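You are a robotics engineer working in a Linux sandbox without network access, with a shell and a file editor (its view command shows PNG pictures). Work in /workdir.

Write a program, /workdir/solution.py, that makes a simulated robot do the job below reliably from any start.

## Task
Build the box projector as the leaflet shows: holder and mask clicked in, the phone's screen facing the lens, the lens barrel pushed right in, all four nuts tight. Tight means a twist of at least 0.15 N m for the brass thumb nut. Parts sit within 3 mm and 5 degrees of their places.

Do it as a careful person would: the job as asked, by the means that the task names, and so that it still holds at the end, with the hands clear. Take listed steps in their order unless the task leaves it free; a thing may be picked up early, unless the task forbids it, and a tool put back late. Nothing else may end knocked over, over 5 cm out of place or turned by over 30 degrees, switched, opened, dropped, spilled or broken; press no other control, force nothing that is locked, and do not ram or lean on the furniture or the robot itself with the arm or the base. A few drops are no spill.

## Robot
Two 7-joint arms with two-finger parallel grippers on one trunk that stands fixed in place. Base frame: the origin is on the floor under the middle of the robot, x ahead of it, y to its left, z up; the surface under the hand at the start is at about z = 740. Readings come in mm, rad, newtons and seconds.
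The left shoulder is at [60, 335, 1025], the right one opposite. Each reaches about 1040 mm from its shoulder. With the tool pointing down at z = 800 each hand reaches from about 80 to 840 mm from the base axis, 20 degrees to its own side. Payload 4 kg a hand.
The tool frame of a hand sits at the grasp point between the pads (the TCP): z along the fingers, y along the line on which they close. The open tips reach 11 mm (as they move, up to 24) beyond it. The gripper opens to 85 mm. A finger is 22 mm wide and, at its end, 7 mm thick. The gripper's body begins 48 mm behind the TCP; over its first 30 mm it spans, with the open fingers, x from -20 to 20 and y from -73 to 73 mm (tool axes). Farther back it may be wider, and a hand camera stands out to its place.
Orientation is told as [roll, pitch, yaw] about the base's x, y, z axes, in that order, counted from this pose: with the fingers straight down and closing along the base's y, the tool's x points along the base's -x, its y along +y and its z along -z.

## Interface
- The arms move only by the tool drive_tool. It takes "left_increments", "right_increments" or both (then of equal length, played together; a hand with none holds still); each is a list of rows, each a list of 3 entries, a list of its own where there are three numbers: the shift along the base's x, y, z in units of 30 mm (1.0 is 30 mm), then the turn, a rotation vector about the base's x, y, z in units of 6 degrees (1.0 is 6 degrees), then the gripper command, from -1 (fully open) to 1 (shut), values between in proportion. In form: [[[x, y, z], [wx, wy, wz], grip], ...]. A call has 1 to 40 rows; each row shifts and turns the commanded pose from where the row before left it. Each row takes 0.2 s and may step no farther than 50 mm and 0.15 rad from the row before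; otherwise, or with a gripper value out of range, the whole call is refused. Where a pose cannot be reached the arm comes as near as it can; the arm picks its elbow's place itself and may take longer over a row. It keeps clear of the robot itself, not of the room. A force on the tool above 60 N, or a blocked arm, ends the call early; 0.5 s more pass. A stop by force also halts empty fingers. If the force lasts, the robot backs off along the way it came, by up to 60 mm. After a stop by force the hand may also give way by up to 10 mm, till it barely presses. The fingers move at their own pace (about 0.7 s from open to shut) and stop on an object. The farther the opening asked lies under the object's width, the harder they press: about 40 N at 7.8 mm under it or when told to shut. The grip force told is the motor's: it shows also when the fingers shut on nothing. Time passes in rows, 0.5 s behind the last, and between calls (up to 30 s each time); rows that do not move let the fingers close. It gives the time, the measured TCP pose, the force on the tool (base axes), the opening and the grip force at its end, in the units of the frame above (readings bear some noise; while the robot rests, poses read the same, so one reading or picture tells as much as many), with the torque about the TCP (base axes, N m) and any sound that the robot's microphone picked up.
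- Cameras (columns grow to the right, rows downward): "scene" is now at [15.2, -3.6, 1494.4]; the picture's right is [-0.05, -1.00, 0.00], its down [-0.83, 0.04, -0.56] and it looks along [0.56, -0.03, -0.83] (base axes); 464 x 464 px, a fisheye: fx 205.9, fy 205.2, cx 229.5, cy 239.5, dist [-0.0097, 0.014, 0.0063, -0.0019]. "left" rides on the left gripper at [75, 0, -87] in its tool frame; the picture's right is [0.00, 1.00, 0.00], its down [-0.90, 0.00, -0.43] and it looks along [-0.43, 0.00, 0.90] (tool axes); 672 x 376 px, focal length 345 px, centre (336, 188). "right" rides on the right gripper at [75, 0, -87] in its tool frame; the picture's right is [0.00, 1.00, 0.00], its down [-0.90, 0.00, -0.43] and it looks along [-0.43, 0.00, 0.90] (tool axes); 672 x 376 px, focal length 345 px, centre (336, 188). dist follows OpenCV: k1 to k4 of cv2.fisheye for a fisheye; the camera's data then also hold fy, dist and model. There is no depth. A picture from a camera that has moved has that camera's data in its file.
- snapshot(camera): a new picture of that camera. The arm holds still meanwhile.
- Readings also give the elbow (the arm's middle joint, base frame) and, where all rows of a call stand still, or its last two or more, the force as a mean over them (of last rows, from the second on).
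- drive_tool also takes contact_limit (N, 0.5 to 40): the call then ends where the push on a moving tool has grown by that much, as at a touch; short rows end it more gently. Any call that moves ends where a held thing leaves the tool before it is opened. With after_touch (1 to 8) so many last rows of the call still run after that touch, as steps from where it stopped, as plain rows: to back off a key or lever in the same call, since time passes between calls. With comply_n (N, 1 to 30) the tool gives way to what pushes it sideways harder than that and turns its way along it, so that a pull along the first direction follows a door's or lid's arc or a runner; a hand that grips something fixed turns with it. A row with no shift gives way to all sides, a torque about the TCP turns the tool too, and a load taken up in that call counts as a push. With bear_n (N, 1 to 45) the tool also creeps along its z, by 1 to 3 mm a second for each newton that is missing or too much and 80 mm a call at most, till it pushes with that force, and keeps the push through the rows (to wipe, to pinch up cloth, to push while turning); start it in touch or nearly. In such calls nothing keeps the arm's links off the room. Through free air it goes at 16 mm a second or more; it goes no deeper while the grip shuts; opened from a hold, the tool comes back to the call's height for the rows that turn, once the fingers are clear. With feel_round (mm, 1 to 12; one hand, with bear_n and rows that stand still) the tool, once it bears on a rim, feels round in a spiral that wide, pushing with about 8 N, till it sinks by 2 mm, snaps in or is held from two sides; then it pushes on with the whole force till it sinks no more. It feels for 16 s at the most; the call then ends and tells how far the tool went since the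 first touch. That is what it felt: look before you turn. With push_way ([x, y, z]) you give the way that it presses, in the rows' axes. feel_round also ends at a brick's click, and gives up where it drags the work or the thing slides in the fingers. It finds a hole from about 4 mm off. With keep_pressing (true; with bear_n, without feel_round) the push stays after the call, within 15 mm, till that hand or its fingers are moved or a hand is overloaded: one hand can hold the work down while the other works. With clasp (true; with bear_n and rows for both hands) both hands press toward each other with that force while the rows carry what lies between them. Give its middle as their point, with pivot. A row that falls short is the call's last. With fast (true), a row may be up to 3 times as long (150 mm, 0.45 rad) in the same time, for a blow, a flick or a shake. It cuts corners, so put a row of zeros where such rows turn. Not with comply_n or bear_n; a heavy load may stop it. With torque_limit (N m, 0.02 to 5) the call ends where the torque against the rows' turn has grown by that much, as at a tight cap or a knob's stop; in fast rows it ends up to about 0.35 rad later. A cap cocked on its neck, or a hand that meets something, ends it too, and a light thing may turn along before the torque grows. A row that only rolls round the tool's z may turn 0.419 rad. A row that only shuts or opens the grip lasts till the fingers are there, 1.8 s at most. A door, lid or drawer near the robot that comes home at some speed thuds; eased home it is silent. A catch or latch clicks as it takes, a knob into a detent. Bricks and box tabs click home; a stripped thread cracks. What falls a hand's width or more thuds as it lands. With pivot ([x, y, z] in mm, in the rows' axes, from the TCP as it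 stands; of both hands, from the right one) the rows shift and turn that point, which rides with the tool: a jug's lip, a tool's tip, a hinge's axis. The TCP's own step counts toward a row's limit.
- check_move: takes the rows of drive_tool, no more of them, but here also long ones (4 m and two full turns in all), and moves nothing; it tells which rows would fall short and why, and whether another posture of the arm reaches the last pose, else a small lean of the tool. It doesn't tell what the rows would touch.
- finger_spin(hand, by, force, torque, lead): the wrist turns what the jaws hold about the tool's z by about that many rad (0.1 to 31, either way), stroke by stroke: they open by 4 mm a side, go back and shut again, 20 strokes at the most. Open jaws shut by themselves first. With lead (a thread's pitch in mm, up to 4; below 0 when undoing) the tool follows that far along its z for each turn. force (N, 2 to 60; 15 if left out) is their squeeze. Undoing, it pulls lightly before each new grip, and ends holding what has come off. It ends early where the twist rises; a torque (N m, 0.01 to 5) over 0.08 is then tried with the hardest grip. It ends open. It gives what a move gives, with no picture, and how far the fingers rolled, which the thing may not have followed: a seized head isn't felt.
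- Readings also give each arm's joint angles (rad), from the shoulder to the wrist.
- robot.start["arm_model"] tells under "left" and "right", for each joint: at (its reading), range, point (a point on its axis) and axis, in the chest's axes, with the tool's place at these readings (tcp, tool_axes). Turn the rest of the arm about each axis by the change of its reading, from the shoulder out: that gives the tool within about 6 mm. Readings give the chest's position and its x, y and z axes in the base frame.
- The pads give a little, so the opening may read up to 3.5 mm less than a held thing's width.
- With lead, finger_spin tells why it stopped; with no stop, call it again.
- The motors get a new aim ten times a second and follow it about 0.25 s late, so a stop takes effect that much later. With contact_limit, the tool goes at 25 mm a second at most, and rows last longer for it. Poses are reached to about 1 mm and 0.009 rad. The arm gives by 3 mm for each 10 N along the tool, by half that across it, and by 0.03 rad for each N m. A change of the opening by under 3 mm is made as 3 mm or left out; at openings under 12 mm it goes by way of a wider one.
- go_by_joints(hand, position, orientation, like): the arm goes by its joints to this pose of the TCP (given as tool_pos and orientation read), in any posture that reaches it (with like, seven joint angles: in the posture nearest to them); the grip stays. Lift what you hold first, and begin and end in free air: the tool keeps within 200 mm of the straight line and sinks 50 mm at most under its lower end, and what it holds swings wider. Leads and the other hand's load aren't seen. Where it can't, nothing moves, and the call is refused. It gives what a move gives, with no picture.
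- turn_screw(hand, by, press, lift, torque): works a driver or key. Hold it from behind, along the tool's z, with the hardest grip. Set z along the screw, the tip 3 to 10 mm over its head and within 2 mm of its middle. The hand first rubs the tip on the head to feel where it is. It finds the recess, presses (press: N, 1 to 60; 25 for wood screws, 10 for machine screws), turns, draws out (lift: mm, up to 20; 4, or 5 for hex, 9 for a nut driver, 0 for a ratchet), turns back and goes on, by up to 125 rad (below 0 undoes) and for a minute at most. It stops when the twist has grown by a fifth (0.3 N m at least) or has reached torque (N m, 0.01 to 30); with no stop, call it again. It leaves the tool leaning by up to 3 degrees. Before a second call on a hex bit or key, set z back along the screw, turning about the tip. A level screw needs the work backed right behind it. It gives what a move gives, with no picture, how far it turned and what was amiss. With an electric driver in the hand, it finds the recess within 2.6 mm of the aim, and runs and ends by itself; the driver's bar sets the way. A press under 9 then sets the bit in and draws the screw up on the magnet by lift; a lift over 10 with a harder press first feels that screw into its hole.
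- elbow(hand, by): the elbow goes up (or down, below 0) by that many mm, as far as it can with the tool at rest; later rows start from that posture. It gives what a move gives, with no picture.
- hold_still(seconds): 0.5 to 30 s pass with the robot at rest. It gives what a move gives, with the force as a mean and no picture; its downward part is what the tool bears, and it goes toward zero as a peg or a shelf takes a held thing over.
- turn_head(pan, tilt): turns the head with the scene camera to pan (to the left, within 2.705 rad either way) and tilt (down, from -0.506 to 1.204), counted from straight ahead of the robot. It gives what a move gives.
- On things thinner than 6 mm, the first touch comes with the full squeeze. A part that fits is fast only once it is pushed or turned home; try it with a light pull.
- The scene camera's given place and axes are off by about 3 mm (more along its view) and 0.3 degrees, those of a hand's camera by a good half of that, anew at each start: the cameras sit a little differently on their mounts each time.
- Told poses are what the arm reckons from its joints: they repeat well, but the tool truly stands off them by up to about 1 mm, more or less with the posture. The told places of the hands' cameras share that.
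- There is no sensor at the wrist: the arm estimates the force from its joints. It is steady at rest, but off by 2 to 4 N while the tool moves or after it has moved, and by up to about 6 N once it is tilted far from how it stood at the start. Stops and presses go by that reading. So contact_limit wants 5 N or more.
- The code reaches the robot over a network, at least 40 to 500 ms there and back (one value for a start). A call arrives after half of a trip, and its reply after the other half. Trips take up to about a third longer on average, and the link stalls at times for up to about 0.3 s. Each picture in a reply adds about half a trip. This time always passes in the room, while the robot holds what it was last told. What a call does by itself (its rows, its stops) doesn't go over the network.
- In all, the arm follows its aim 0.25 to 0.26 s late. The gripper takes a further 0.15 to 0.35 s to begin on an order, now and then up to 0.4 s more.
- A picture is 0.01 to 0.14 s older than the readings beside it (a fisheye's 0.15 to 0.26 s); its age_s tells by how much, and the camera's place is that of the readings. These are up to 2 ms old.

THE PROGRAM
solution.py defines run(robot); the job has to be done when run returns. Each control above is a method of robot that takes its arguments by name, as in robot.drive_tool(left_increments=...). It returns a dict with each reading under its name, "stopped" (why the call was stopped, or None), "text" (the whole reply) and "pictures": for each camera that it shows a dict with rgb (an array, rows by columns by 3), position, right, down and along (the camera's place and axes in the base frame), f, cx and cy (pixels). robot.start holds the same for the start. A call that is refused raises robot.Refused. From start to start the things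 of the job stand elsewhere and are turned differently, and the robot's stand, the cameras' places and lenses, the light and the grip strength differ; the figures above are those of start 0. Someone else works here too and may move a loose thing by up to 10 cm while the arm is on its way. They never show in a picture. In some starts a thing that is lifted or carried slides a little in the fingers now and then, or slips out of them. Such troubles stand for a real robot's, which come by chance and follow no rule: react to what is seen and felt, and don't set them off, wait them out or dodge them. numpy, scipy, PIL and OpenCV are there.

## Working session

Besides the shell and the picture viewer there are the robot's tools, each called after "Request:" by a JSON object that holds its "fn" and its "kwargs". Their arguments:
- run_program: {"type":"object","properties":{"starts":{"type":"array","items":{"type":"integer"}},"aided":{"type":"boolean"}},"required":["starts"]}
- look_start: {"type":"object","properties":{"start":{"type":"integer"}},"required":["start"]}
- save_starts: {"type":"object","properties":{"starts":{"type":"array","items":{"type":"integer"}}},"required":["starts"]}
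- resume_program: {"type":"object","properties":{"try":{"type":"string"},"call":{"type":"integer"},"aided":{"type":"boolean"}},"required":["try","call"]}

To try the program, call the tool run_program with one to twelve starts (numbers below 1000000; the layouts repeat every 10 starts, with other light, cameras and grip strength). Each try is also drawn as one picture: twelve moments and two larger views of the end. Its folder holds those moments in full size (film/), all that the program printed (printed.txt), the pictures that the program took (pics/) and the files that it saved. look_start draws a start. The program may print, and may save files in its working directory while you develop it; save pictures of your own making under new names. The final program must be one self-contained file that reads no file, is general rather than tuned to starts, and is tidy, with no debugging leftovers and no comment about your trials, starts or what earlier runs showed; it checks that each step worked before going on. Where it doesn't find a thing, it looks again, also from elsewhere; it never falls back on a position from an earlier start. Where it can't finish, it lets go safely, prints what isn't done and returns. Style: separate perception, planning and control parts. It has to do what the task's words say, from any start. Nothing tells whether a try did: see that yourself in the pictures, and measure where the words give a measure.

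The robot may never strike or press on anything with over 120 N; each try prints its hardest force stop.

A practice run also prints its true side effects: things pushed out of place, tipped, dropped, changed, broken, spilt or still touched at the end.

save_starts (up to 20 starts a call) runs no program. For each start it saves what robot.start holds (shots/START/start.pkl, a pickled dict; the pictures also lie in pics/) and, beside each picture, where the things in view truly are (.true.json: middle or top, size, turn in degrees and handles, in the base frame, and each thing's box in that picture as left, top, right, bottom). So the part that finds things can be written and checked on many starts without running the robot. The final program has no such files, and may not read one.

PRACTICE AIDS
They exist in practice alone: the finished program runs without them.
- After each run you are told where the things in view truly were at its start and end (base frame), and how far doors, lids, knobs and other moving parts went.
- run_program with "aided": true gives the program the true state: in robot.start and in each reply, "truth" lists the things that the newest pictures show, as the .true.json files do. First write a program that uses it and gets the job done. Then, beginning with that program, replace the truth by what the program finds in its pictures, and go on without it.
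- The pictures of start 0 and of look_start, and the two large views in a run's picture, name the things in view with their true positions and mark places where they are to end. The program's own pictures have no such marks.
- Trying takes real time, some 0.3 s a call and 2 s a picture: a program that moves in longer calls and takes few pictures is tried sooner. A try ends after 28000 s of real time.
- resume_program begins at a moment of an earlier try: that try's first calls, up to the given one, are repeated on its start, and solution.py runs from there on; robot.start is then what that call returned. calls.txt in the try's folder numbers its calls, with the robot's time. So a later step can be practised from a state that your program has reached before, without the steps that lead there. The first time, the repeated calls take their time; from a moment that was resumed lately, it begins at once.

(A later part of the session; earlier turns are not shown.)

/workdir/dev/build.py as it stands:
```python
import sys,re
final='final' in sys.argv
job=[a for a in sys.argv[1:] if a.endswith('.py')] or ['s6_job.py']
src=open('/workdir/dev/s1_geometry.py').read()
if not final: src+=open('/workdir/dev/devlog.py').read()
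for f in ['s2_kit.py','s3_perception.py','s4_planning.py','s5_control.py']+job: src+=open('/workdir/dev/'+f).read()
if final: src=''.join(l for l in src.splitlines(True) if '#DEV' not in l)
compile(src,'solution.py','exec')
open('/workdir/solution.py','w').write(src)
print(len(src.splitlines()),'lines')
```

```bash
cd /workdir; grep -v '\] \. ' runs/032_start244/log.txt | grep -v "   \. [lgd]" | sed -E 's/\{.*lead.: 1.0\}//' | cut -c1-250 | head -120
```

```text
[1 1844 30 2]   . finge l  [629.5, 157.9, 874.2] F [0.5, 0.3, 0.7] T [0.15, 0.27, -0.15] o 0.0 q [-0.2   1.26 -1.49  1.15  1.24  1.61 -0.03] ['fingers rolled: 0.0', 'strokes: 0', 'stopped: the grip shut on nothing']
[6 1849 42 3] moved? 0.15294797718524933 449 [15.17  7.81  3.16  0.11  1.05 -1.19] 0.5466756224632263 477
[8 1858 46 3]   . choose c001
[8 1858 48 4] CARRY nut left [-98.  70.  88.] -> [-98.  70.  88.] cost 3.0 24.5 
[14 1872 55 4] approach nut [-0.51  0.14  0.11 -0.32  0.26 -0.02] q 0.91 81 
[17 1877 59 4] approach nut [-0.67  0.37  0.24 -0.25  0.47 -0.41] q 0.85 161 
[19 1882 64 5] watch [ -93.95 -132.75  190.61] -105.0
[21 1901 95 5]   . finge l  [639.6, 136.4, 878.9] F [-0.2, 0.3, 0.6] T [-0.08, 0.07, -0.15] o 37.6 q [-0.02  1.04 -0.94  1.04  0.8   1.4   0.9 ] ['fingers rolled: 0.297', 'strokes: 2', 'stopped: the twist at the wrist rose to the torque asked for']
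[25 1905 98 5]   anchor left [0. 0. 0. 0. 0. 0.] q 0.00 0
[25 1905 98 5]   anchor right [-0.36  1.76 -0.   -0.01  0.11 -0.08] q 0.97 103
[25 1905 99 5] spun True [ -0.66   1.18   0.85  -0.38   0.89 -15.41] q 0.80 tool [-98.79  70.42 112.16] 
[27 1918 117 5]   . finge l  [639.6, 135.7, 879.0] F [0.6, 1.1, 0.3] T [-0.14, 0.4, -0.24] o 37.6 q [-0.02  1.03 -0.93  1.04  0.79  1.39  0.92] ['fingers rolled: 0.017', 'strokes: 2', 'stopped: the twist at the wrist rose to the torque asked for']
[30 1920 120 5]   anchor left [0. 0. 0. 0. 0. 0.] q 0.00 0
[30 1920 120 5]   anchor right [-0.01 -0.17  0.16 -0.01  0.09  0.04] q 0.95 103
[30 1920 120 5] spun True [ 0.38  1.23  2.03  0.34  0.18 -0.  ] q 0.65 tool [-98.1   70.43 112.28] 
[32 1935 139 5]   . finge l  [639.6, 135.8, 880.0] F [1.7, 0.8, -0.4] T [-0.11, 0.38, -0.19] o 37.6 q [-0.02  1.03 -0.91  1.04  0.78  1.39  0.92] ['fingers rolled: 0.0', 'strokes: 2', 'stopped: the twist at the wrist rose to the torque asked for']
[35 1937 141 5]   anchor left [0. 0. 0. 0. 0. 0.] q 0.00 0
[35 1937 141 5]   anchor right [-0.04 -0.13  0.14 -0.01  0.08  0.04] q 0.97 103
[35 1937 141 5] spun True [ 0.45  1.09  1.75  0.2   0.36 -0.  ] q 0.69 tool [-98.21  70.43 113.17] 
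[39 1942 145 5]   anchor left [0. 0. 0. 0. 0. 0.] q 0.00 0
[39 1942 145 5]   anchor right [ 0.06 -0.09  0.11 -0.01  0.07  0.04] q 0.97 103
[39 1942 145 6] HOME nut [-0.24  0.91  0.11 -0.31  0.11 -0.  ] q 0.88 163 
[39 1942 145 6]   . choose c002
[39 1942 146 7] CARRY nut left [-183.95  122.17  -11.77] -> [ 98. -70.  88.] cost 2.9 24.5 
[45 1958 154 7] approach nut [13.04 10.32 -0.56 -0.06  0.22 -0.4 ] q 0.69 81 
[45 1958 154 7] TROUBLE the nut lies otherwise than it seemed
[51 1967 159 7]   . choose c003
[51 1967 161 9] CARRY nut left [-170.91  132.49  -12.33] -> [ 98. -70.  88.] cost 3.2 24.5 
[56 1976 166 9] approach nut [ 0.17 -0.18 -0.32 -0.08  0.16 -0.44] q 0.68 81 
[59 1982 169 10] approach nut [ 0.12 -0.27 -0.25 -0.26  0.16 -1.01] q 0.68 162 
[64 1992 178 10] watch [   4.05 -202.75  190.61] -105.0
[71 2005 188 10]   anchor left [-0.73  1.17 -0.31  0.    0.    0.31] q 0.97 39
[71 2005 188 10]   anchor right [-0.15 -0.76  0.45  0.    0.01 -0.14] q 0.97 74
[71 2005 188 11] sight nut slid [-0.09  0.82  0.48 -0.42  1.94  0.01] off [ 0.65 -0.95 33.41 -0.47  1.9  -0.23] q 0.72 103 
[75 2010 193 11]   anchor left [-0.37 -0.31 -0.13 -0.    0.    0.02] q 1.00 39
[75 2010 193 11]   anchor right [ 0.08 -0.1   0.02 -0.    0.   -0.06] q 1.00 65
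[75 2010 194 12] sight nut slid [ 0.58  0.8   0.63 -0.13 -3.4  -0.01] off [ 0.25  0.43 11.54  0.06 -3.11 -0.25] q 0.65 94 
[79 2014 198 12]   anchor left [ 0.33  0.35  0.24  0.   -0.   -0.01] q 1.00 43
[79 2014 198 12]   anchor right [-0.03 -0.04  0.07 -0.    0.   -0.  ] q 1.00 65
[79 2014 198 12] sight nut slid [ 0.18  0.85  0.23 -0.1  -0.03 -0.  ] off [-0.1  -0.38 11.4   0.19 -0.38  0.04] q 0.64 94 
[81 2019 204 12]   slide to -1.5999999999999996 at [ 0.3   0.51  5.11  0.19  0.13 -0.02] F [0.8, 0.7, -0.4]
[84 2021 210 12]   anchor left [-0.51  0.29 -0.51 -0.    0.01  0.07] q 1.00 39
[84 2021 210 12]   anchor right [-0.16  0.44  0.07 -0.    0.   -0.04] q 1.00 65
[84 2021 210 13] sight nut slid [-0.29  0.76 -1.01  0.06  2.52  0.01] off [ 0.52 -0.04  4.62  0.24  2.65 -0.03] q 0.74 83 
[85 2086 294 13]   . finge l  [495.1, -58.2, 876.7] F [1.2, 0.2, -0.3] T [-0.14, 0.32, -0.29] o 37.6 q [ 0.37  0.96 -0.86  1.18  0.73  1.33  2.83] ['fingers rolled: 15.01', 'strokes: 6']
[88 2087 296 13]   anchor left [-0.01 -2.18  0.1   0.    0.   -0.3 ] q 1.00 41
[88 2087 296 13]   anchor right [-0.19 -0.41 -0.1   0.    0.   -0.05] q 0.97 71
[88 2087 296 13] spun False [ 1.24  0.14  2.25  0.52  1.55 -0.02] q 0.65 tool [ 99.41 -70.19 114.33] 
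[90 2150 376 13]   . finge l  [497.1, -58.1, 874.7] F [0.5, 0.0, 0.7] T [-0.04, 0.37, -0.15] o 37.6 q [ 0.36  0.96 -0.85  1.19  0.7   1.29  2.85] ['fingers rolled: 12.566', 'strokes: 5']
[93 2152 378 13]   anchor left [-0.27  0.57  0.   -0.    0.   -0.08] q 1.00 29
[93 2152 378 13]   anchor right [-0.1   0.25 -0.04  0.    0.   -0.03] q 1.00 65
[93 2152 379 14] spun False [1.72 0.26 0.05 0.16 0.04 0.  ] q 0.74 tool [ 99.68 -68.62 112.32] 
[95 2205 451 14]   . finge l  [496.6, -57.7, 872.9] F [1.1, 1.0, 1.0] T [-0.03, 0.25, -0.29] o 37.6 q [ 0.61  0.83 -0.25  1.2   0.21  1.16  0.55] ['fingers rolled: 6.51', 'strokes: 5', 'stopped: the twist at the wrist rose to the torque asked for']
[98 2207 454 14]   anchor left [-0.11  1.5   0.11  0.   -0.    0.15] q 0.97 39
[98 2207 454 14]   anchor right [-0.09  0.04 -0.02  0.    0.01 -0.1 ] q 1.00 65
[98 2207 455 15] spun True [ 0.68 -0.2  -0.55  0.44  0.44  0.  ] q 0.82 tool [ 99.25 -70.89 110.51] 
[100 2222 480 15]   . finge l  [496.6, -58.0, 874.1] F [0.5, 0.3, 0.9] T [-0.07, 0.31, -0.15] o 37.6 q [ 0.6   0.83 -0.26  1.19  0.22  1.16  0.59] ['fingers rolled: 0.035', 'strokes: 2', 'stopped: the twist at the wrist rose to the torque asked for']
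[103 2224 482 15]   anchor left [ 0.71  0.11  0.03 -0.01  0.   -0.11] q 0.98 56
[103 2224 483 15]   anchor right [ 0.22 -0.02  0.08 -0.   -0.    0.  ] q 1.00 65
[103 2224 483 15] spun True [ 0.63 -0.23 -0.6   0.51  0.29  0.  ] q 0.82 tool [ 99.06 -70.8  111.69] 
[107 2229 487 15]   anchor left [ 0.06  0.03 -0.1  -0.    0.   -0.  ] q 1.00 36
[107 2229 487 15]   anchor right [-0.05 -0.01  0.02  0.    0.   -0.  ] q 1.00 65
[107 2229 488 16] HOME nut [ 0.49 -0.18 -0.73  0.16  0.49  0.  ] q 0.75 163 
[107 2229 488 16]   . choose c004
[107 2229 493 21] CARRY nut right [-217.49 -119.72  -16.03] -> [   0.  -157.3  -14. ] cost 14.6 24.5 
[114 2259 510 21] approach nut [ 2.82 -1.5  -1.35  0.3  -0.03 -4.67] q 0.61 84 
[117 2264 514 21] approach nut [ 2.77 -1.58 -2.09  0.8  -0.06 -4.23] q 0.61 169 
[126 2293 541 21]   . choose c005
[126 2293 543 24] CARRY nut left [   0.64 -157.4   -14.  ] -> [-98. -70.  88.] cost 3.1 24.5 
[134 2315 557 24] approach nut [-1.23 -0.01 -1.33 -0.02  0.16  0.06] q 0.89 81 
[137 2320 560 25] approach nut [-1.7  -0.12 -2.6  -0.1   0.19  0.16] q 0.82 162 
[142 2334 574 25] watch [101.4   51.83 190.61] 30.00000000000001
[147 2344 590 25]   anchor left [-0.29 -0.64 -0.16  0.    0.   -0.17] q 1.00 71
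[147 2344 590 25]   anchor right [ 1.22 -0.42 -0.44  0.01  0.01  0.47] q 0.83 58
[147 2344 590 25] sight nut slid [ 0.55  0.85 -2.75 -0.34 -0.1   0.  ] off [ 1.32  1.23 29.6  -0.75  0.12  0.33] q 0.80 113 
[151 2349 597 26]   anchor left [-0.05  0.58  0.04 -0.   -0.    0.02] q 1.00 58
[151 2349 597 26]   anchor right [ 0.18  0.18 -0.   -0.    0.    0.06] q 0.81 49
[151 2349 598 26] sight nut slid [ 0.62  0.35 -0.3  -0.31 -0.19  0.  ] off [-0.19 -0.53 11.24 -0.45 -0.31  0.02] q 0.77 109 
[153 2353 606 26]   slide to -1.5999999999999996 at [ 0.34 -0.19  6.26  0.05 -0.17  0.03] F [1.7, -0.2, 0.1]
[156 2355 615 26]   anchor left [-0.94 -0.64  0.41 -0.    0.    0.01] q 1.00 68
[156 2355 615 26]   anchor right [-0.93 -0.28  0.03  0.    0.    0.06] q 0.83 50
[156 2355 616 27] sight nut slid [ 0.69 -0.23  0.19  0.67  0.31  0.  ] off [1.28 0.07 6.04 0.7  0.23 0.02] q 0.72 109 
[157 2417 751 27]   . finge l  [500.0, 139.7, 886.9] F [0.5, 0.3, -0.6] T [-0.16, 0.29, -0.22] o 37.6 q [-0.2   0.85 -1.11  1.61  0.83  1.21  3.02] ['fingers rolled: 13.788', 'strokes: 5']
[161 2423 758 27]   anchor left [-0.34  0.48  0.04 -0.    0.   -0.01] q 1.00 36
[161 2423 758 27]   anchor right [-0.21  0.1  -0.08  0.    0.   -0.08] q 0.87 50
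[161 2423 759 28] spun False [1.01 0.57 3.21 0.99 0.28 0.02] q 0.79 tool [-97.37 -70.59 120.81] 
[163 2487 897 28]   . finge l  [499.5, 139.5, 879.1] F [1.1, 0.6, -0.2] T [-0.23, 0.28, -0.29] o 37.6 q [-0.15  0.82 -1.01  1.62  0.77  1.15  2.9 ] ['fingers rolled: 13.963', 'strokes: 5']
[166 2489 902 28]   anchor left [ 0.23 -1.43  0.37 -0.02  0.02  0.09] q 1.00 84
[166 2489 902 28]   anchor right [ 0.15 -0.2   0.02  0.   -0.    0.03] q 0.91 50
[166 2489 902 29] spun False [1.51 0.14 1.51 0.04 0.39 0.  ] q 0.86 tool [-97.28 -69.65 112.39] 
[168 2542 1018 29]   . finge l  [499.4, 138.6, 878.4] F [1.7, 0.7, 1.0] T [-0.26, 0.45, -0.13] o 37.6 q [ 0.24  0.6  -0.29  1.63  0.23  0.95  0.54] ['fingers rolled: 6.493', 'strokes: 5', 'stopped: the twist at the wrist rose to the torque asked for'
[171 2544 1022 29]   anchor left [0. 0. 0. 0. 0. 0.] q 0.00 0
[171 2544 1022 29]   anchor right [ 0.28 -0.3  -0.21  0.    0.    0.09] q 0.84 50
[171 2544 1023 30] spun True [ 0.63  0.5   0.52 -0.15  0.71  0.  ] q 0.70 tool [-96.27 -69.73 111.71] 
[173 2559 1050 30]   . finge l  [498.6, 140.1, 878.6] F [1.9, 1.3, 0.5] T [-0.28, 0.58, -0.16] o 37.6 q [ 0.22  0.6  -0.3   1.63  0.22  0.95  0.57] ['fingers rolled: 0.017', 'strokes: 2', 'stopped: the twist at the wrist rose to the torque asked for'
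[176 2561 1053 30]   anchor left [0. 0. 0. 0. 0. 0.] q 0.00 0
[176 2561 1053 30]   anchor right [ 0.02 -0.08  0.05 -0.   -0.    0.02] q 0.84 50
[176 2561 1053 30] spun True [ 0.65  0.24  0.37 -0.    0.7   0.  ] q 0.73 tool [-97.86 -70.56 111.98] 
[180 2566 1058 30]   anchor left [0. 0. 0. 0. 0. 0.] q 0.00 0
[180 2566 1058 30]   anchor right [-0.02 -0.01  0.03  0.   -0.    0.04] q 0.89 50
[180 2566 1058 31] HOME nut [ 0.96  0.59  0.39 -0.4   0.64  0.  ] q 0.88 163 
```

View /workdir/runs/032_start244/film.png

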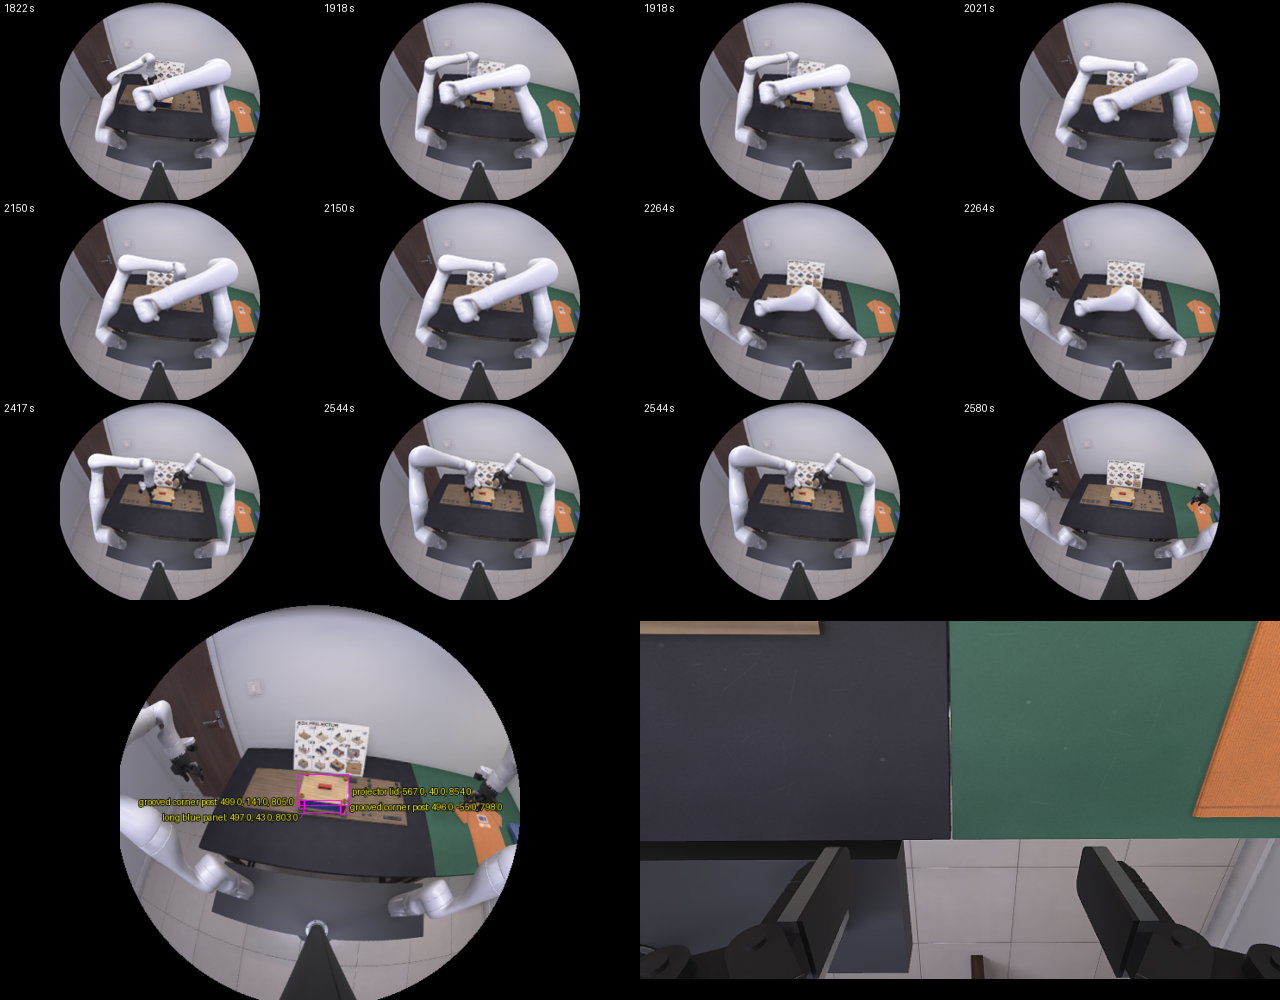

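```bash
cd /workdir/dev; mkdir -p old/c12a; cp s[1-6]_*.py old/c12a/; python build.py; ./mockall 2>&1 | tail -14
```

```text
2503 lines
1: The projector is built. dry run ok 730 calls 1319 s  watches 17 carries 17 
0: The projector is built. dry run ok 770 calls 1389 s  watches 17 carries 19 
2: The projector is built. dry run ok 750 calls 1345 s  watches 17 carries 18 
3: The projector is built. dry run ok 732 calls 1326 s  watches 17 carries 17 
5: The projector is built. dry run ok 725 calls 1306 s  watches 17 carries 17 
4: The projector is built. dry run ok 769 calls 1379 s  watches 17 carries 19 
6: The projector is built. dry run ok 740 calls 1320 s  watches 17 carries 18 
7: The projector is built. dry run ok 749 calls 1347 s  watches 17 carries 18 
9: The projector is built. dry run ok 727 calls 1294 s  watches 17 carries 17 
8: The projector is built. dry run ok 815 calls 1485 s  watches 17 carries 21 
```

Request:
{"fn": "run_program", "kwargs": {"starts": [260,261,262,263,264,265,266,267,268,269,274,278]}}

```text
start 260: the program ran to its end; ended at 2143 s after 809 calls; force stops 0; side effects: none; picture: runs/033_start260/film.png
truly, at the start (base frame, mm): white phone middle [715.0, -50.0, 778.0], turned 180.0 degrees; grooved corner post middle [394.0, 454.0, 750.0], turned -84.0 degrees; grooved corner post middle [410.0, 411.0, 780.0], turned 63.0 degrees; grooved corner post middle [539.0, 504.0, 789.0], turned 108.0 degrees; grooved corner post middle [342.0, 140.0, 780.0], turned 80.0 degrees; long blue panel middle [736.0, -280.0, 787.0], turned -90.0 degrees; long blue panel middle [692.0, -280.0, 787.0], turned -90.0 degrees; plain red panel middle [646.0, -310.0, 787.0], turned -90.0 degrees; red lens panel middle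 [575.0, -310.0, 787.0], turned -90.0 degrees; lens barrel middle [511.0, -170.0, 782.0], turned -90.0 degrees; projector lid middle [662.0, 377.0, 761.0], turned -90.0 degrees; teal phone holder middle [710.0, 130.0, 765.0], turned 0.0 degrees; black light mask middle [492.0, -310.0, 790.0], turned 0.0 degrees; brass thumb nut middle [480.0, 266.0, 756.0], turned -54.0 degrees; brass thumb nut middle [526.0, 323.0, 756.0], turned 13.0 degrees; brass thumb nut middle [645.0, 204.0, 756.0], turned -167.0 degrees
truly, at the end (base frame, mm): grooved corner post middle [490.0, 154.0, 798.0], turned 90.0 degrees; grooved corner post middle [490.0, -42.0, 798.0], turned 0.0 degrees; long blue panel middle [490.0, 56.0, 799.0], turned -90.0 degrees; projector lid middle [560.0, 55.0, 850.0], turned -90.0 degrees; brass thumb nut middle [630.0, 153.0, 849.0], turned -133.0 degrees; brass thumb nut middle [490.0, 153.0, 849.0], turned 128.0 degrees
The projector is built.

start 261: the program ran to its end; ended at 2101 s after 794 calls; force stops 0; side effects: none; picture: runs/033_start261/film.png
truly, at the start (base frame, mm): white phone middle [765.0, 50.0, 778.0], turned 180.0 degrees; grooved corner post middle [550.0, 567.0, 789.0], turned -90.0 degrees; grooved corner post middle [461.0, 605.0, 780.0], turned -41.0 degrees; grooved corner post middle [495.0, 485.0, 780.0], turned 18.0 degrees; grooved corner post middle [624.0, 398.0, 789.0], turned -28.0 degrees; long blue panel middle [786.0, -180.0, 787.0], turned -90.0 degrees; long blue panel middle [742.0, -180.0, 787.0], turned -90.0 degrees; plain red panel middle [696.0, -210.0, 787.0], turned -90.0 degrees; red lens panel middle [625.0, -210.0, 787.0], turned -90.0 degrees; lens barrel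 middle [561.0, -70.0, 782.0], turned -90.0 degrees; projector lid middle [676.0, 544.0, 761.0], turned -88.0 degrees; teal phone holder middle [766.0, 186.0, 765.0], turned -23.0 degrees; black light mask middle [542.0, -210.0, 790.0], turned 0.0 degrees; brass thumb nut middle [495.0, 333.0, 747.0], turned -166.0 degrees; brass thumb nut middle [594.0, 347.0, 756.0], turned -100.0 degrees; brass thumb nut middle [644.0, 333.0, 756.0], turned -141.0 degrees
truly, at the end (base frame, mm): grooved corner post middle [540.0, 254.0, 798.0], turned 180.0 degrees; grooved corner post middle [540.0, 57.0, 798.0], turned -90.0 degrees; long blue panel middle [540.0, 156.0, 799.0], turned -90.0 degrees; projector lid middle [610.0, 155.0, 850.0], turned 90.0 degrees; brass thumb nut middle [540.0, 254.0, 849.0], turned -166.0 degrees
The projector is built.

start 262: the program ran to its end; ended at 2233 s after 812 calls; force stops 0; side effects: none; picture: runs/033_start262/film.png
truly, at the start (base frame, mm): white phone middle [715.0, -150.0, 778.0], turned 179.0 degrees; grooved corner post middle [418.0, 366.0, 780.0], turned 141.0 degrees; grooved corner post middle [444.0, 320.0, 780.0], turned -57.0 degrees; grooved corner post middle [423.0, 251.0, 780.0], turned 14.0 degrees; grooved corner post middle [406.0, 137.0, 750.0], turned -101.0 degrees; long blue panel middle [736.0, -380.0, 787.0], turned -90.0 degrees; long blue panel middle [692.0, -380.0, 787.0], turned -90.0 degrees; plain red panel middle [646.0, -410.0, 787.0], turned -90.0 degrees; red lens panel middle [575.0, -410.0, 787.0], turned -90.0 degrees; lens barrel middle [511.0, -270.0, 782.0], turned -90.0 degrees; projector lid middle [662.0, 277.0, 761.0], turned -90.0 degrees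; teal phone holder middle [710.0, 30.0, 765.0], turned 0.0 degrees; black light mask middle [492.0, -410.0, 790.0], turned 0.0 degrees; brass thumb nut middle [546.0, 123.0, 756.0], turned -90.0 degrees; brass thumb nut middle [602.0, 123.0, 756.0], turned -90.0 degrees; brass thumb nut middle [658.0, 123.0, 756.0], turned -90.0 degrees
truly, at the end (base frame, mm): grooved corner post middle [489.0, -142.0, 798.0], turned 90.0 degrees; long blue panel middle [489.0, -44.0, 799.0], turned -90.0 degrees; projector lid middle [559.0, -45.0, 850.0], turned -90.0 degrees; brass thumb nut middle [629.0, 53.0, 849.0], turned 178.0 degrees; brass thumb nut middle [489.0, 53.0, 849.0], turned -10.0 degrees
The projector is built.

start 263: the program ran to its end; ended at 2322 s after 846 calls; force stops 0; side effects: none; picture: runs/033_start263/film.png
truly, at the start (base frame, mm): white phone middle [765.0, 0.0, 778.0], turned 180.0 degrees; grooved corner post middle [550.0, 517.0, 789.0], turned -90.0 degrees; grooved corner post middle [491.0, 502.0, 780.0], turned 16.0 degrees; grooved corner post middle [481.0, 423.0, 780.0], turned -157.0 degrees; grooved corner post middle [388.0, 171.0, 780.0], turned -162.0 degrees; long blue panel middle [786.0, -230.0, 787.0], turned -90.0 degrees; long blue panel middle [742.0, -230.0, 787.0], turned -90.0 degrees; plain red panel middle [696.0, -260.0, 787.0], turned -90.0 degrees; red lens panel middle [625.0, -260.0, 787.0], turned -90.0 degrees; lens barrel middle [561.0, -120.0, 782.0], turned -90.0 degrees; projector lid middle [714.0, 505.0, 761.0], turned 52.0 degrees; teal phone holder middle [760.0, 180.0, 765.0], turned 0.0 degrees; black light mask middle [542.0, -260.0, 790.0], turned 0.0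 degrees; brass thumb nut middle [427.0, 301.0, 747.0], turned 139.0 degrees; brass thumb nut middle [591.0, 283.0, 756.0], turned -147.0 degrees; brass thumb nut middle [652.0, 273.0, 756.0], turned -90.0 degrees
truly, at the end (base frame, mm): grooved corner post middle [539.0, 204.0, 798.0], turned 180.0 degrees; grooved corner post middle [539.0, 8.0, 798.0], turned 180.0 degrees; long blue panel middle [539.0, 106.0, 799.0], turned -90.0 degrees; projector lid middle [609.0, 105.0, 850.0], turned -90.0 degrees; brass thumb nut middle [539.0, 203.0, 849.0], turned 26.0 degrees; brass thumb nut middle [679.0, 203.0, 849.0], turned -31.0 degrees
Trying again: the nut is no longer in its place.
Trying again: the nut does not come free.
The projector is built.

start 264: the program ran to its end; ended at 2466 s after 877 calls; force stops 0; side effects: none; picture: runs/033_start264/film.png
truly, at the start (base frame, mm): white phone middle [715.0, -50.0, 778.0], turned 179.0 degrees; grooved corner post middle [414.0, 498.0, 780.0], turned -14.0 degrees; grooved corner post middle [402.0, 378.0, 750.0], turned 103.0 degrees; grooved corner post middle [441.0, 398.0, 780.0], turned -78.0 degrees; grooved corner post middle [329.0, 266.0, 780.0], turned 111.0 degrees; long blue panel middle [736.0, -280.0, 787.0], turned -90.0 degrees; long blue panel middle [692.0, -280.0, 787.0], turned -90.0 degrees; plain red panel middle [646.0, -310.0, 787.0], turned -90.0 degrees; red lens panel middle [575.0, -310.0, 787.0], turned -90.0 degrees; lens barrel middle [511.0, -170.0, 782.0], turned -90.0 degrees; projector lid middle [662.0, 377.0, 761.0], turned -90.0 degrees; teal phone holder middle [741.0, 91.0, 764.0], turned 1.0 degrees; black light mask middle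 [492.0, -310.0, 790.0], turned 0.0 degrees; brass thumb nut middle [452.0, 261.0, 751.0], turned 116.0 degrees; brass thumb nut middle [525.0, 268.0, 756.0], turned -23.0 degrees; brass thumb nut middle [602.0, 223.0, 756.0], turned -90.0 degrees
truly, at the end (base frame, mm): grooved corner post middle [489.0, 154.0, 798.0], turned -92.0 degrees; grooved corner post middle [489.0, -41.0, 798.0], turned 91.0 degrees; long blue panel middle [488.0, 56.0, 799.0], turned -90.0 degrees; projector lid middle [558.0, 55.0, 850.0], turned -90.0 degrees; brass thumb nut middle [489.0, 154.0, 849.0], turned -18.0 degrees; brass thumb nut middle [629.0, 154.0, 849.0], turned 167.0 degrees
Trying again: the nut is no longer in its place.
The projector is built.

start 265: the program ran to its end; ended at 2316 s after 828 calls; force stops 0; side effects: none; picture: runs/033_start265/film.png
truly, at the start (base frame, mm): white phone middle [765.0, 50.0, 778.0], turned 180.0 degrees; grooved corner post middle [463.0, 477.0, 780.0], turned 153.0 degrees; grooved corner post middle [550.0, 511.0, 789.0], turned -90.0 degrees; grooved corner post middle [473.0, 574.0, 780.0], turned -176.0 degrees; grooved corner post middle [602.0, 422.0, 789.0], turned 154.0 degrees; long blue panel middle [786.0, -180.0, 787.0], turned -90.0 degrees; long blue panel middle [742.0, -180.0, 787.0], turned -90.0 degrees; plain red panel middle [696.0, -210.0, 787.0], turned -90.0 degrees; red lens panel middle [625.0, -210.0, 787.0], turned -90.0 degrees; lens barrel middle [561.0, -70.0, 782.0], turned -90.0 degrees; projector lid middle [712.0, 477.0, 761.0], turned -90.0 degrees; teal phone holder middle [781.0, 303.0, 765.0], turned -3.0 degrees; black light mask middle [542.0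, -210.0, 790.0], turned 0.0 degrees; brass thumb nut middle [501.0, 374.0, 751.0], turned 158.0 degrees; brass thumb nut middle [575.0, 335.0, 756.0], turned 126.0 degrees; brass thumb nut middle [652.0, 323.0, 756.0], turned -90.0 degrees
truly, at the end (base frame, mm): grooved corner post middle [540.0, 254.0, 798.0], turned 90.0 degrees; grooved corner post middle [539.0, 58.0, 798.0], turned 90.0 degrees; long blue panel middle [539.0, 156.0, 799.0], turned -90.0 degrees; projector lid middle [610.0, 155.0, 850.0], turned -90.0 degrees; brass thumb nut middle [540.0, 253.0, 849.0], turned -178.0 degrees; brass thumb nut middle [680.0, 253.0, 849.0], turned 169.0 degrees
The projector is built.

start 266: the program ran to its end; ended at 2139 s after 810 calls; force stops 0; side effects: none; picture: runs/033_start266/film.png
truly, at the start (base frame, mm): white phone middle [765.0, -100.0, 778.0], turned 179.0 degrees; grooved corner post middle [450.0, 401.0, 750.0], turned 102.0 degrees; grooved corner post middle [601.0, 296.0, 789.0], turned -32.0 degrees; grooved corner post middle [462.0, 289.0, 780.0], turned 83.0 degrees; grooved corner post middle [405.0, 165.0, 780.0], turned 144.0 degrees; long blue panel middle [786.0, -330.0, 787.0], turned -90.0 degrees; long blue panel middle [742.0, -330.0, 787.0], turned -90.0 degrees; plain red panel middle [696.0, -360.0, 787.0], turned -90.0 degrees; red lens panel middle [625.0, -360.0, 787.0], turned -90.0 degrees; lens barrel middle [561.0, -220.0, 782.0], turned -90.0 degrees; projector lid middle [712.0, 327.0, 761.0], turned -90.0 degrees; teal phone holder middle [760.0, 80.0, 765.0], turned 0.0 degrees; black light mask middle [542.0, -360.0, 790.0], turned 0.0 degrees; brass thumb nut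 middle [464.0, 132.0, 747.0], turned -155.0 degrees; brass thumb nut middle [584.0, 212.0, 756.0], turned -54.0 degrees; brass thumb nut middle [652.0, 173.0, 756.0], turned -90.0 degrees
truly, at the end (base frame, mm): grooved corner post middle [540.0, 104.0, 798.0], turned 0.0 degrees; long blue panel middle [540.0, 6.0, 799.0], turned -90.0 degrees; projector lid middle [610.0, 5.0, 850.0], turned -90.0 degrees; brass thumb nut middle [680.0, 103.0, 849.0], turned -170.0 degrees; brass thumb nut middle [540.0, 103.0, 849.0], turned -11.0 degrees
Trying again: the post is not in the fingers.
The projector is built.

start 267: the program ran to its end; ended at 2371 s after 902 calls; force stops 0; side effects: none; picture: runs/033_start267/film.png
truly, at the start (base frame, mm): white phone middle [765.0, -50.0, 778.0], turned 180.0 degrees; grooved corner post middle [599.0, 494.0, 789.0], turned 28.0 degrees; grooved corner post middle [493.0, 413.0, 780.0], turned 140.0 degrees; grooved corner post middle [452.0, 388.0, 750.0], turned 69.0 degrees; grooved corner post middle [577.0, 235.0, 789.0], turned -111.0 degrees; long blue panel middle [786.0, -280.0, 787.0], turned -90.0 degrees; long blue panel middle [742.0, -280.0, 787.0], turned -90.0 degrees; plain red panel middle [696.0, -310.0, 787.0], turned -90.0 degrees; red lens panel middle [625.0, -310.0, 787.0], turned -90.0 degrees; lens barrel middle [561.0, -170.0, 782.0], turned -90.0 degrees; projector lid middle [712.0, 377.0, 761.0], turned -90.0 degrees; teal phone holder middle [760.0, 130.0, 765.0], turned 0.0 degrees; black light mask middle [542.0, -310.0, 790.0], turned 0.0 degrees; brass thumb nut middle [450.0, 265.0, 747.0], turned -102.0 degrees; brass thumb nut middle [591.0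, 305.0, 756.0], turned 147.0 degrees; brass thumb nut middle [633.0, 201.0, 756.0], turned 140.0 degrees
truly, at the end (base frame, mm): grooved corner post middle [540.0, -42.0, 798.0], turned -88.0 degrees; grooved corner post middle [539.0, 154.0, 798.0], turned -90.0 degrees; long blue panel middle [539.0, 56.0, 799.0], turned -90.0 degrees; projector lid middle [609.0, 55.0, 850.0], turned -90.0 degrees; brass thumb nut middle [540.0, 153.0, 849.0], turned -24.0 degrees; brass thumb nut middle [680.0, 153.0, 849.0], turned 164.0 degrees
Trying again: the blue panel does not come free.
Trying again: the nut is no longer in its place.
Trying again: the nut is not in the fingers.
The projector is built.

start 268: the program ran to its end; ended at 2402 s after 855 calls; force stops 0; side effects: none; picture: runs/033_start268/film.png
truly, at the start (base frame, mm): white phone middle [765.0, 50.0, 778.0], turned 180.0 degrees; grooved corner post middle [461.0, 459.0, 780.0], turned 14.0 degrees; grooved corner post middle [591.0, 525.0, 789.0], turned 54.0 degrees; grooved corner post middle [591.0, 573.0, 789.0], turned -173.0 degrees; grooved corner post middle [454.0, 415.0, 750.0], turned 94.0 degrees; long blue panel middle [786.0, -180.0, 787.0], turned -90.0 degrees; long blue panel middle [742.0, -180.0, 787.0], turned -90.0 degrees; plain red panel middle [696.0, -210.0, 787.0], turned -90.0 degrees; red lens panel middle [625.0, -210.0, 787.0], turned -90.0 degrees; lens barrel middle [561.0, -70.0, 782.0], turned -90.0 degrees; projector lid middle [712.0, 477.0, 761.0], turned -90.0 degrees; teal phone holder middle [804.0, 264.0, 762.0], turned -169.0 degrees; black light mask middle [542.0, -210.0, 790.0], turned 0.0 degrees; brass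 thumb nut middle [590.0, 355.0, 756.0], turned 81.0 degrees; brass thumb nut middle [647.0, 310.0, 756.0], turned -45.0 degrees; brass thumb nut middle [716.0, 334.0, 756.0], turned -139.0 degrees
truly, at the end (base frame, mm): grooved corner post middle [539.0, 58.0, 798.0], turned -90.0 degrees; grooved corner post middle [539.0, 254.0, 798.0], turned 0.0 degrees; long blue panel middle [539.0, 156.0, 799.0], turned -90.0 degrees; projector lid middle [609.0, 155.0, 850.0], turned -90.0 degrees; brass thumb nut middle [539.0, 253.0, 849.0], turned 23.0 degrees; brass thumb nut middle [679.0, 253.0, 849.0], turned 91.0 degrees
Trying again: the arm was stopped on its way: stopped (left hand): the held thing left the tool; the commanded pose is now the measured one.
The projector is built.

start 269: the program ran to its end; ended at 2240 s after 783 calls; force stops 0; side effects: none; picture: runs/033_start269/film.png
truly, at the start (base frame, mm): white phone middle [715.0, -100.0, 778.0], turned 180.0 degrees; grooved corner post middle [418.0, 288.0, 780.0], turned -50.0 degrees; grooved corner post middle [429.0, 398.0, 780.0], turned 88.0 degrees; grooved corner post middle [420.0, 347.0, 780.0], turned -34.0 degrees; grooved corner post middle [391.0, 149.0, 780.0], turned 68.0 degrees; long blue panel middle [736.0, -330.0, 787.0], turned -90.0 degrees; long blue panel middle [692.0, -330.0, 787.0], turned -90.0 degrees; plain red panel middle [646.0, -360.0, 787.0], turned -90.0 degrees; red lens panel middle [575.0, -360.0, 787.0], turned -90.0 degrees; lens barrel middle [511.0, -220.0, 782.0], turned -90.0 degrees; projector lid middle [653.0, 417.0, 761.0], turned -90.0 degrees; teal phone holder middle [710.0, 80.0, 765.0], turned 0.0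 degrees; black light mask middle [492.0, -360.0, 790.0], turned 0.0 degrees; brass thumb nut middle [546.0, 173.0, 756.0], turned -90.0 degrees; brass thumb nut middle [602.0, 173.0, 756.0], turned -90.0 degrees; brass thumb nut middle [671.0, 218.0, 756.0], turned 51.0 degrees
truly, at the end (base frame, mm): grooved corner post middle [489.0, -92.0, 798.0], turned 90.0 degrees; grooved corner post middle [490.0, 104.0, 798.0], turned -90.0 degrees; long blue panel middle [489.0, 6.0, 799.0], turned -90.0 degrees; projector lid middle [559.0, 6.0, 850.0], turned -90.0 degrees; brass thumb nut middle [630.0, 103.0, 849.0], turned 145.0 degrees; brass thumb nut middle [490.0, 104.0, 849.0], turned 110.0 degrees
The projector is built.

start 274: the program ran to its end; ended at 2354 s after 904 calls; force stops 0; side effects: none; picture: runs/033_start274/film.png
truly, at the start (base frame, mm): white phone middle [715.0, -50.0, 778.0], turned 179.0 degrees; grooved corner post middle [414.0, 498.0, 780.0], turned -14.0 degrees; grooved corner post middle [402.0, 378.0, 750.0], turned 103.0 degrees; grooved corner post middle [441.0, 398.0, 780.0], turned -78.0 degrees; grooved corner post middle [329.0, 266.0, 780.0], turned 111.0 degrees; long blue panel middle [736.0, -280.0, 787.0], turned -90.0 degrees; long blue panel middle [692.0, -280.0, 787.0], turned -90.0 degrees; plain red panel middle [646.0, -310.0, 787.0], turned -90.0 degrees; red lens panel middle [575.0, -310.0, 787.0], turned -90.0 degrees; lens barrel middle [511.0, -170.0, 782.0], turned -90.0 degrees; projector lid middle [662.0, 377.0, 761.0], turned -90.0 degrees; teal phone holder middle [741.0, 91.0, 764.0], turned 1.0 degrees; black light mask middle [492.0, -310.0, 790.0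], turned 0.0 degrees; brass thumb nut middle [452.0, 261.0, 751.0], turned 116.0 degrees; brass thumb nut middle [525.0, 268.0, 756.0], turned -23.0 degrees; brass thumb nut middle [602.0, 223.0, 756.0], turned -90.0 degrees
truly, at the end (base frame, mm): grooved corner post middle [490.0, -42.0, 798.0], turned -90.0 degrees; grooved corner post middle [490.0, 154.0, 798.0], turned -90.0 degrees; long blue panel middle [490.0, 56.0, 799.0], turned -90.0 degrees; projector lid middle [559.0, 55.0, 850.0], turned -90.0 degrees; brass thumb nut middle [490.0, 153.0, 849.0], turned -49.0 degrees
Trying again: the arm was stopped on its way: stopped (left hand): the held thing left the tool; the commanded pose is now the measured one.
Trying again: the arm was stopped on its way: stopped (left hand): the held thing left the tool; the commanded pose is now the measured one.
The projector is built.

start 278: the program ran to its end; ended at 2792 s after 980 calls; force stops 0; side effects: none; picture: runs/033_start278/film.png
truly, at the start (base frame, mm): white phone middle [765.0, 50.0, 778.0], turned 180.0 degrees; grooved corner post middle [461.0, 459.0, 780.0], turned 14.0 degrees; grooved corner post middle [591.0, 525.0, 789.0], turned 54.0 degrees; grooved corner post middle [591.0, 573.0, 789.0], turned -173.0 degrees; grooved corner post middle [454.0, 415.0, 750.0], turned 94.0 degrees; long blue panel middle [786.0, -180.0, 787.0], turned -90.0 degrees; long blue panel middle [742.0, -180.0, 787.0], turned -90.0 degrees; plain red panel middle [696.0, -210.0, 787.0], turned -90.0 degrees; red lens panel middle [625.0, -210.0, 787.0], turned -90.0 degrees; lens barrel middle [561.0, -70.0, 782.0], turned -90.0 degrees; projector lid middle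 [712.0, 477.0, 761.0], turned -90.0 degrees; teal phone holder middle [804.0, 264.0, 762.0], turned -169.0 degrees; black light mask middle [542.0, -210.0, 790.0], turned 0.0 degrees; brass thumb nut middle [590.0, 355.0, 756.0], turned 81.0 degrees; brass thumb nut middle [647.0, 310.0, 756.0], turned -45.0 degrees; brass thumb nut middle [716.0, 334.0, 756.0], turned -139.0 degrees
truly, at the end (base frame, mm): grooved corner post middle [538.0, 254.0, 798.0], turned -180.0 degrees; long blue panel middle [538.0, 156.0, 799.0], turned -90.0 degrees; projector lid middle [609.0, 155.0, 850.0], turned -90.0 degrees; brass thumb nut middle [678.0, 254.0, 849.0], turned -124.0 degrees; brass thumb nut middle [538.0, 253.0, 849.0], turned -94.0 degrees
Trying again: the arm was stopped on its way: stopped (left hand): the held thing left the tool; the commanded pose is now the measured one.
Trying again: the nut is no longer in its place.
Trying again: the nut does not come free.
The projector is built.
```

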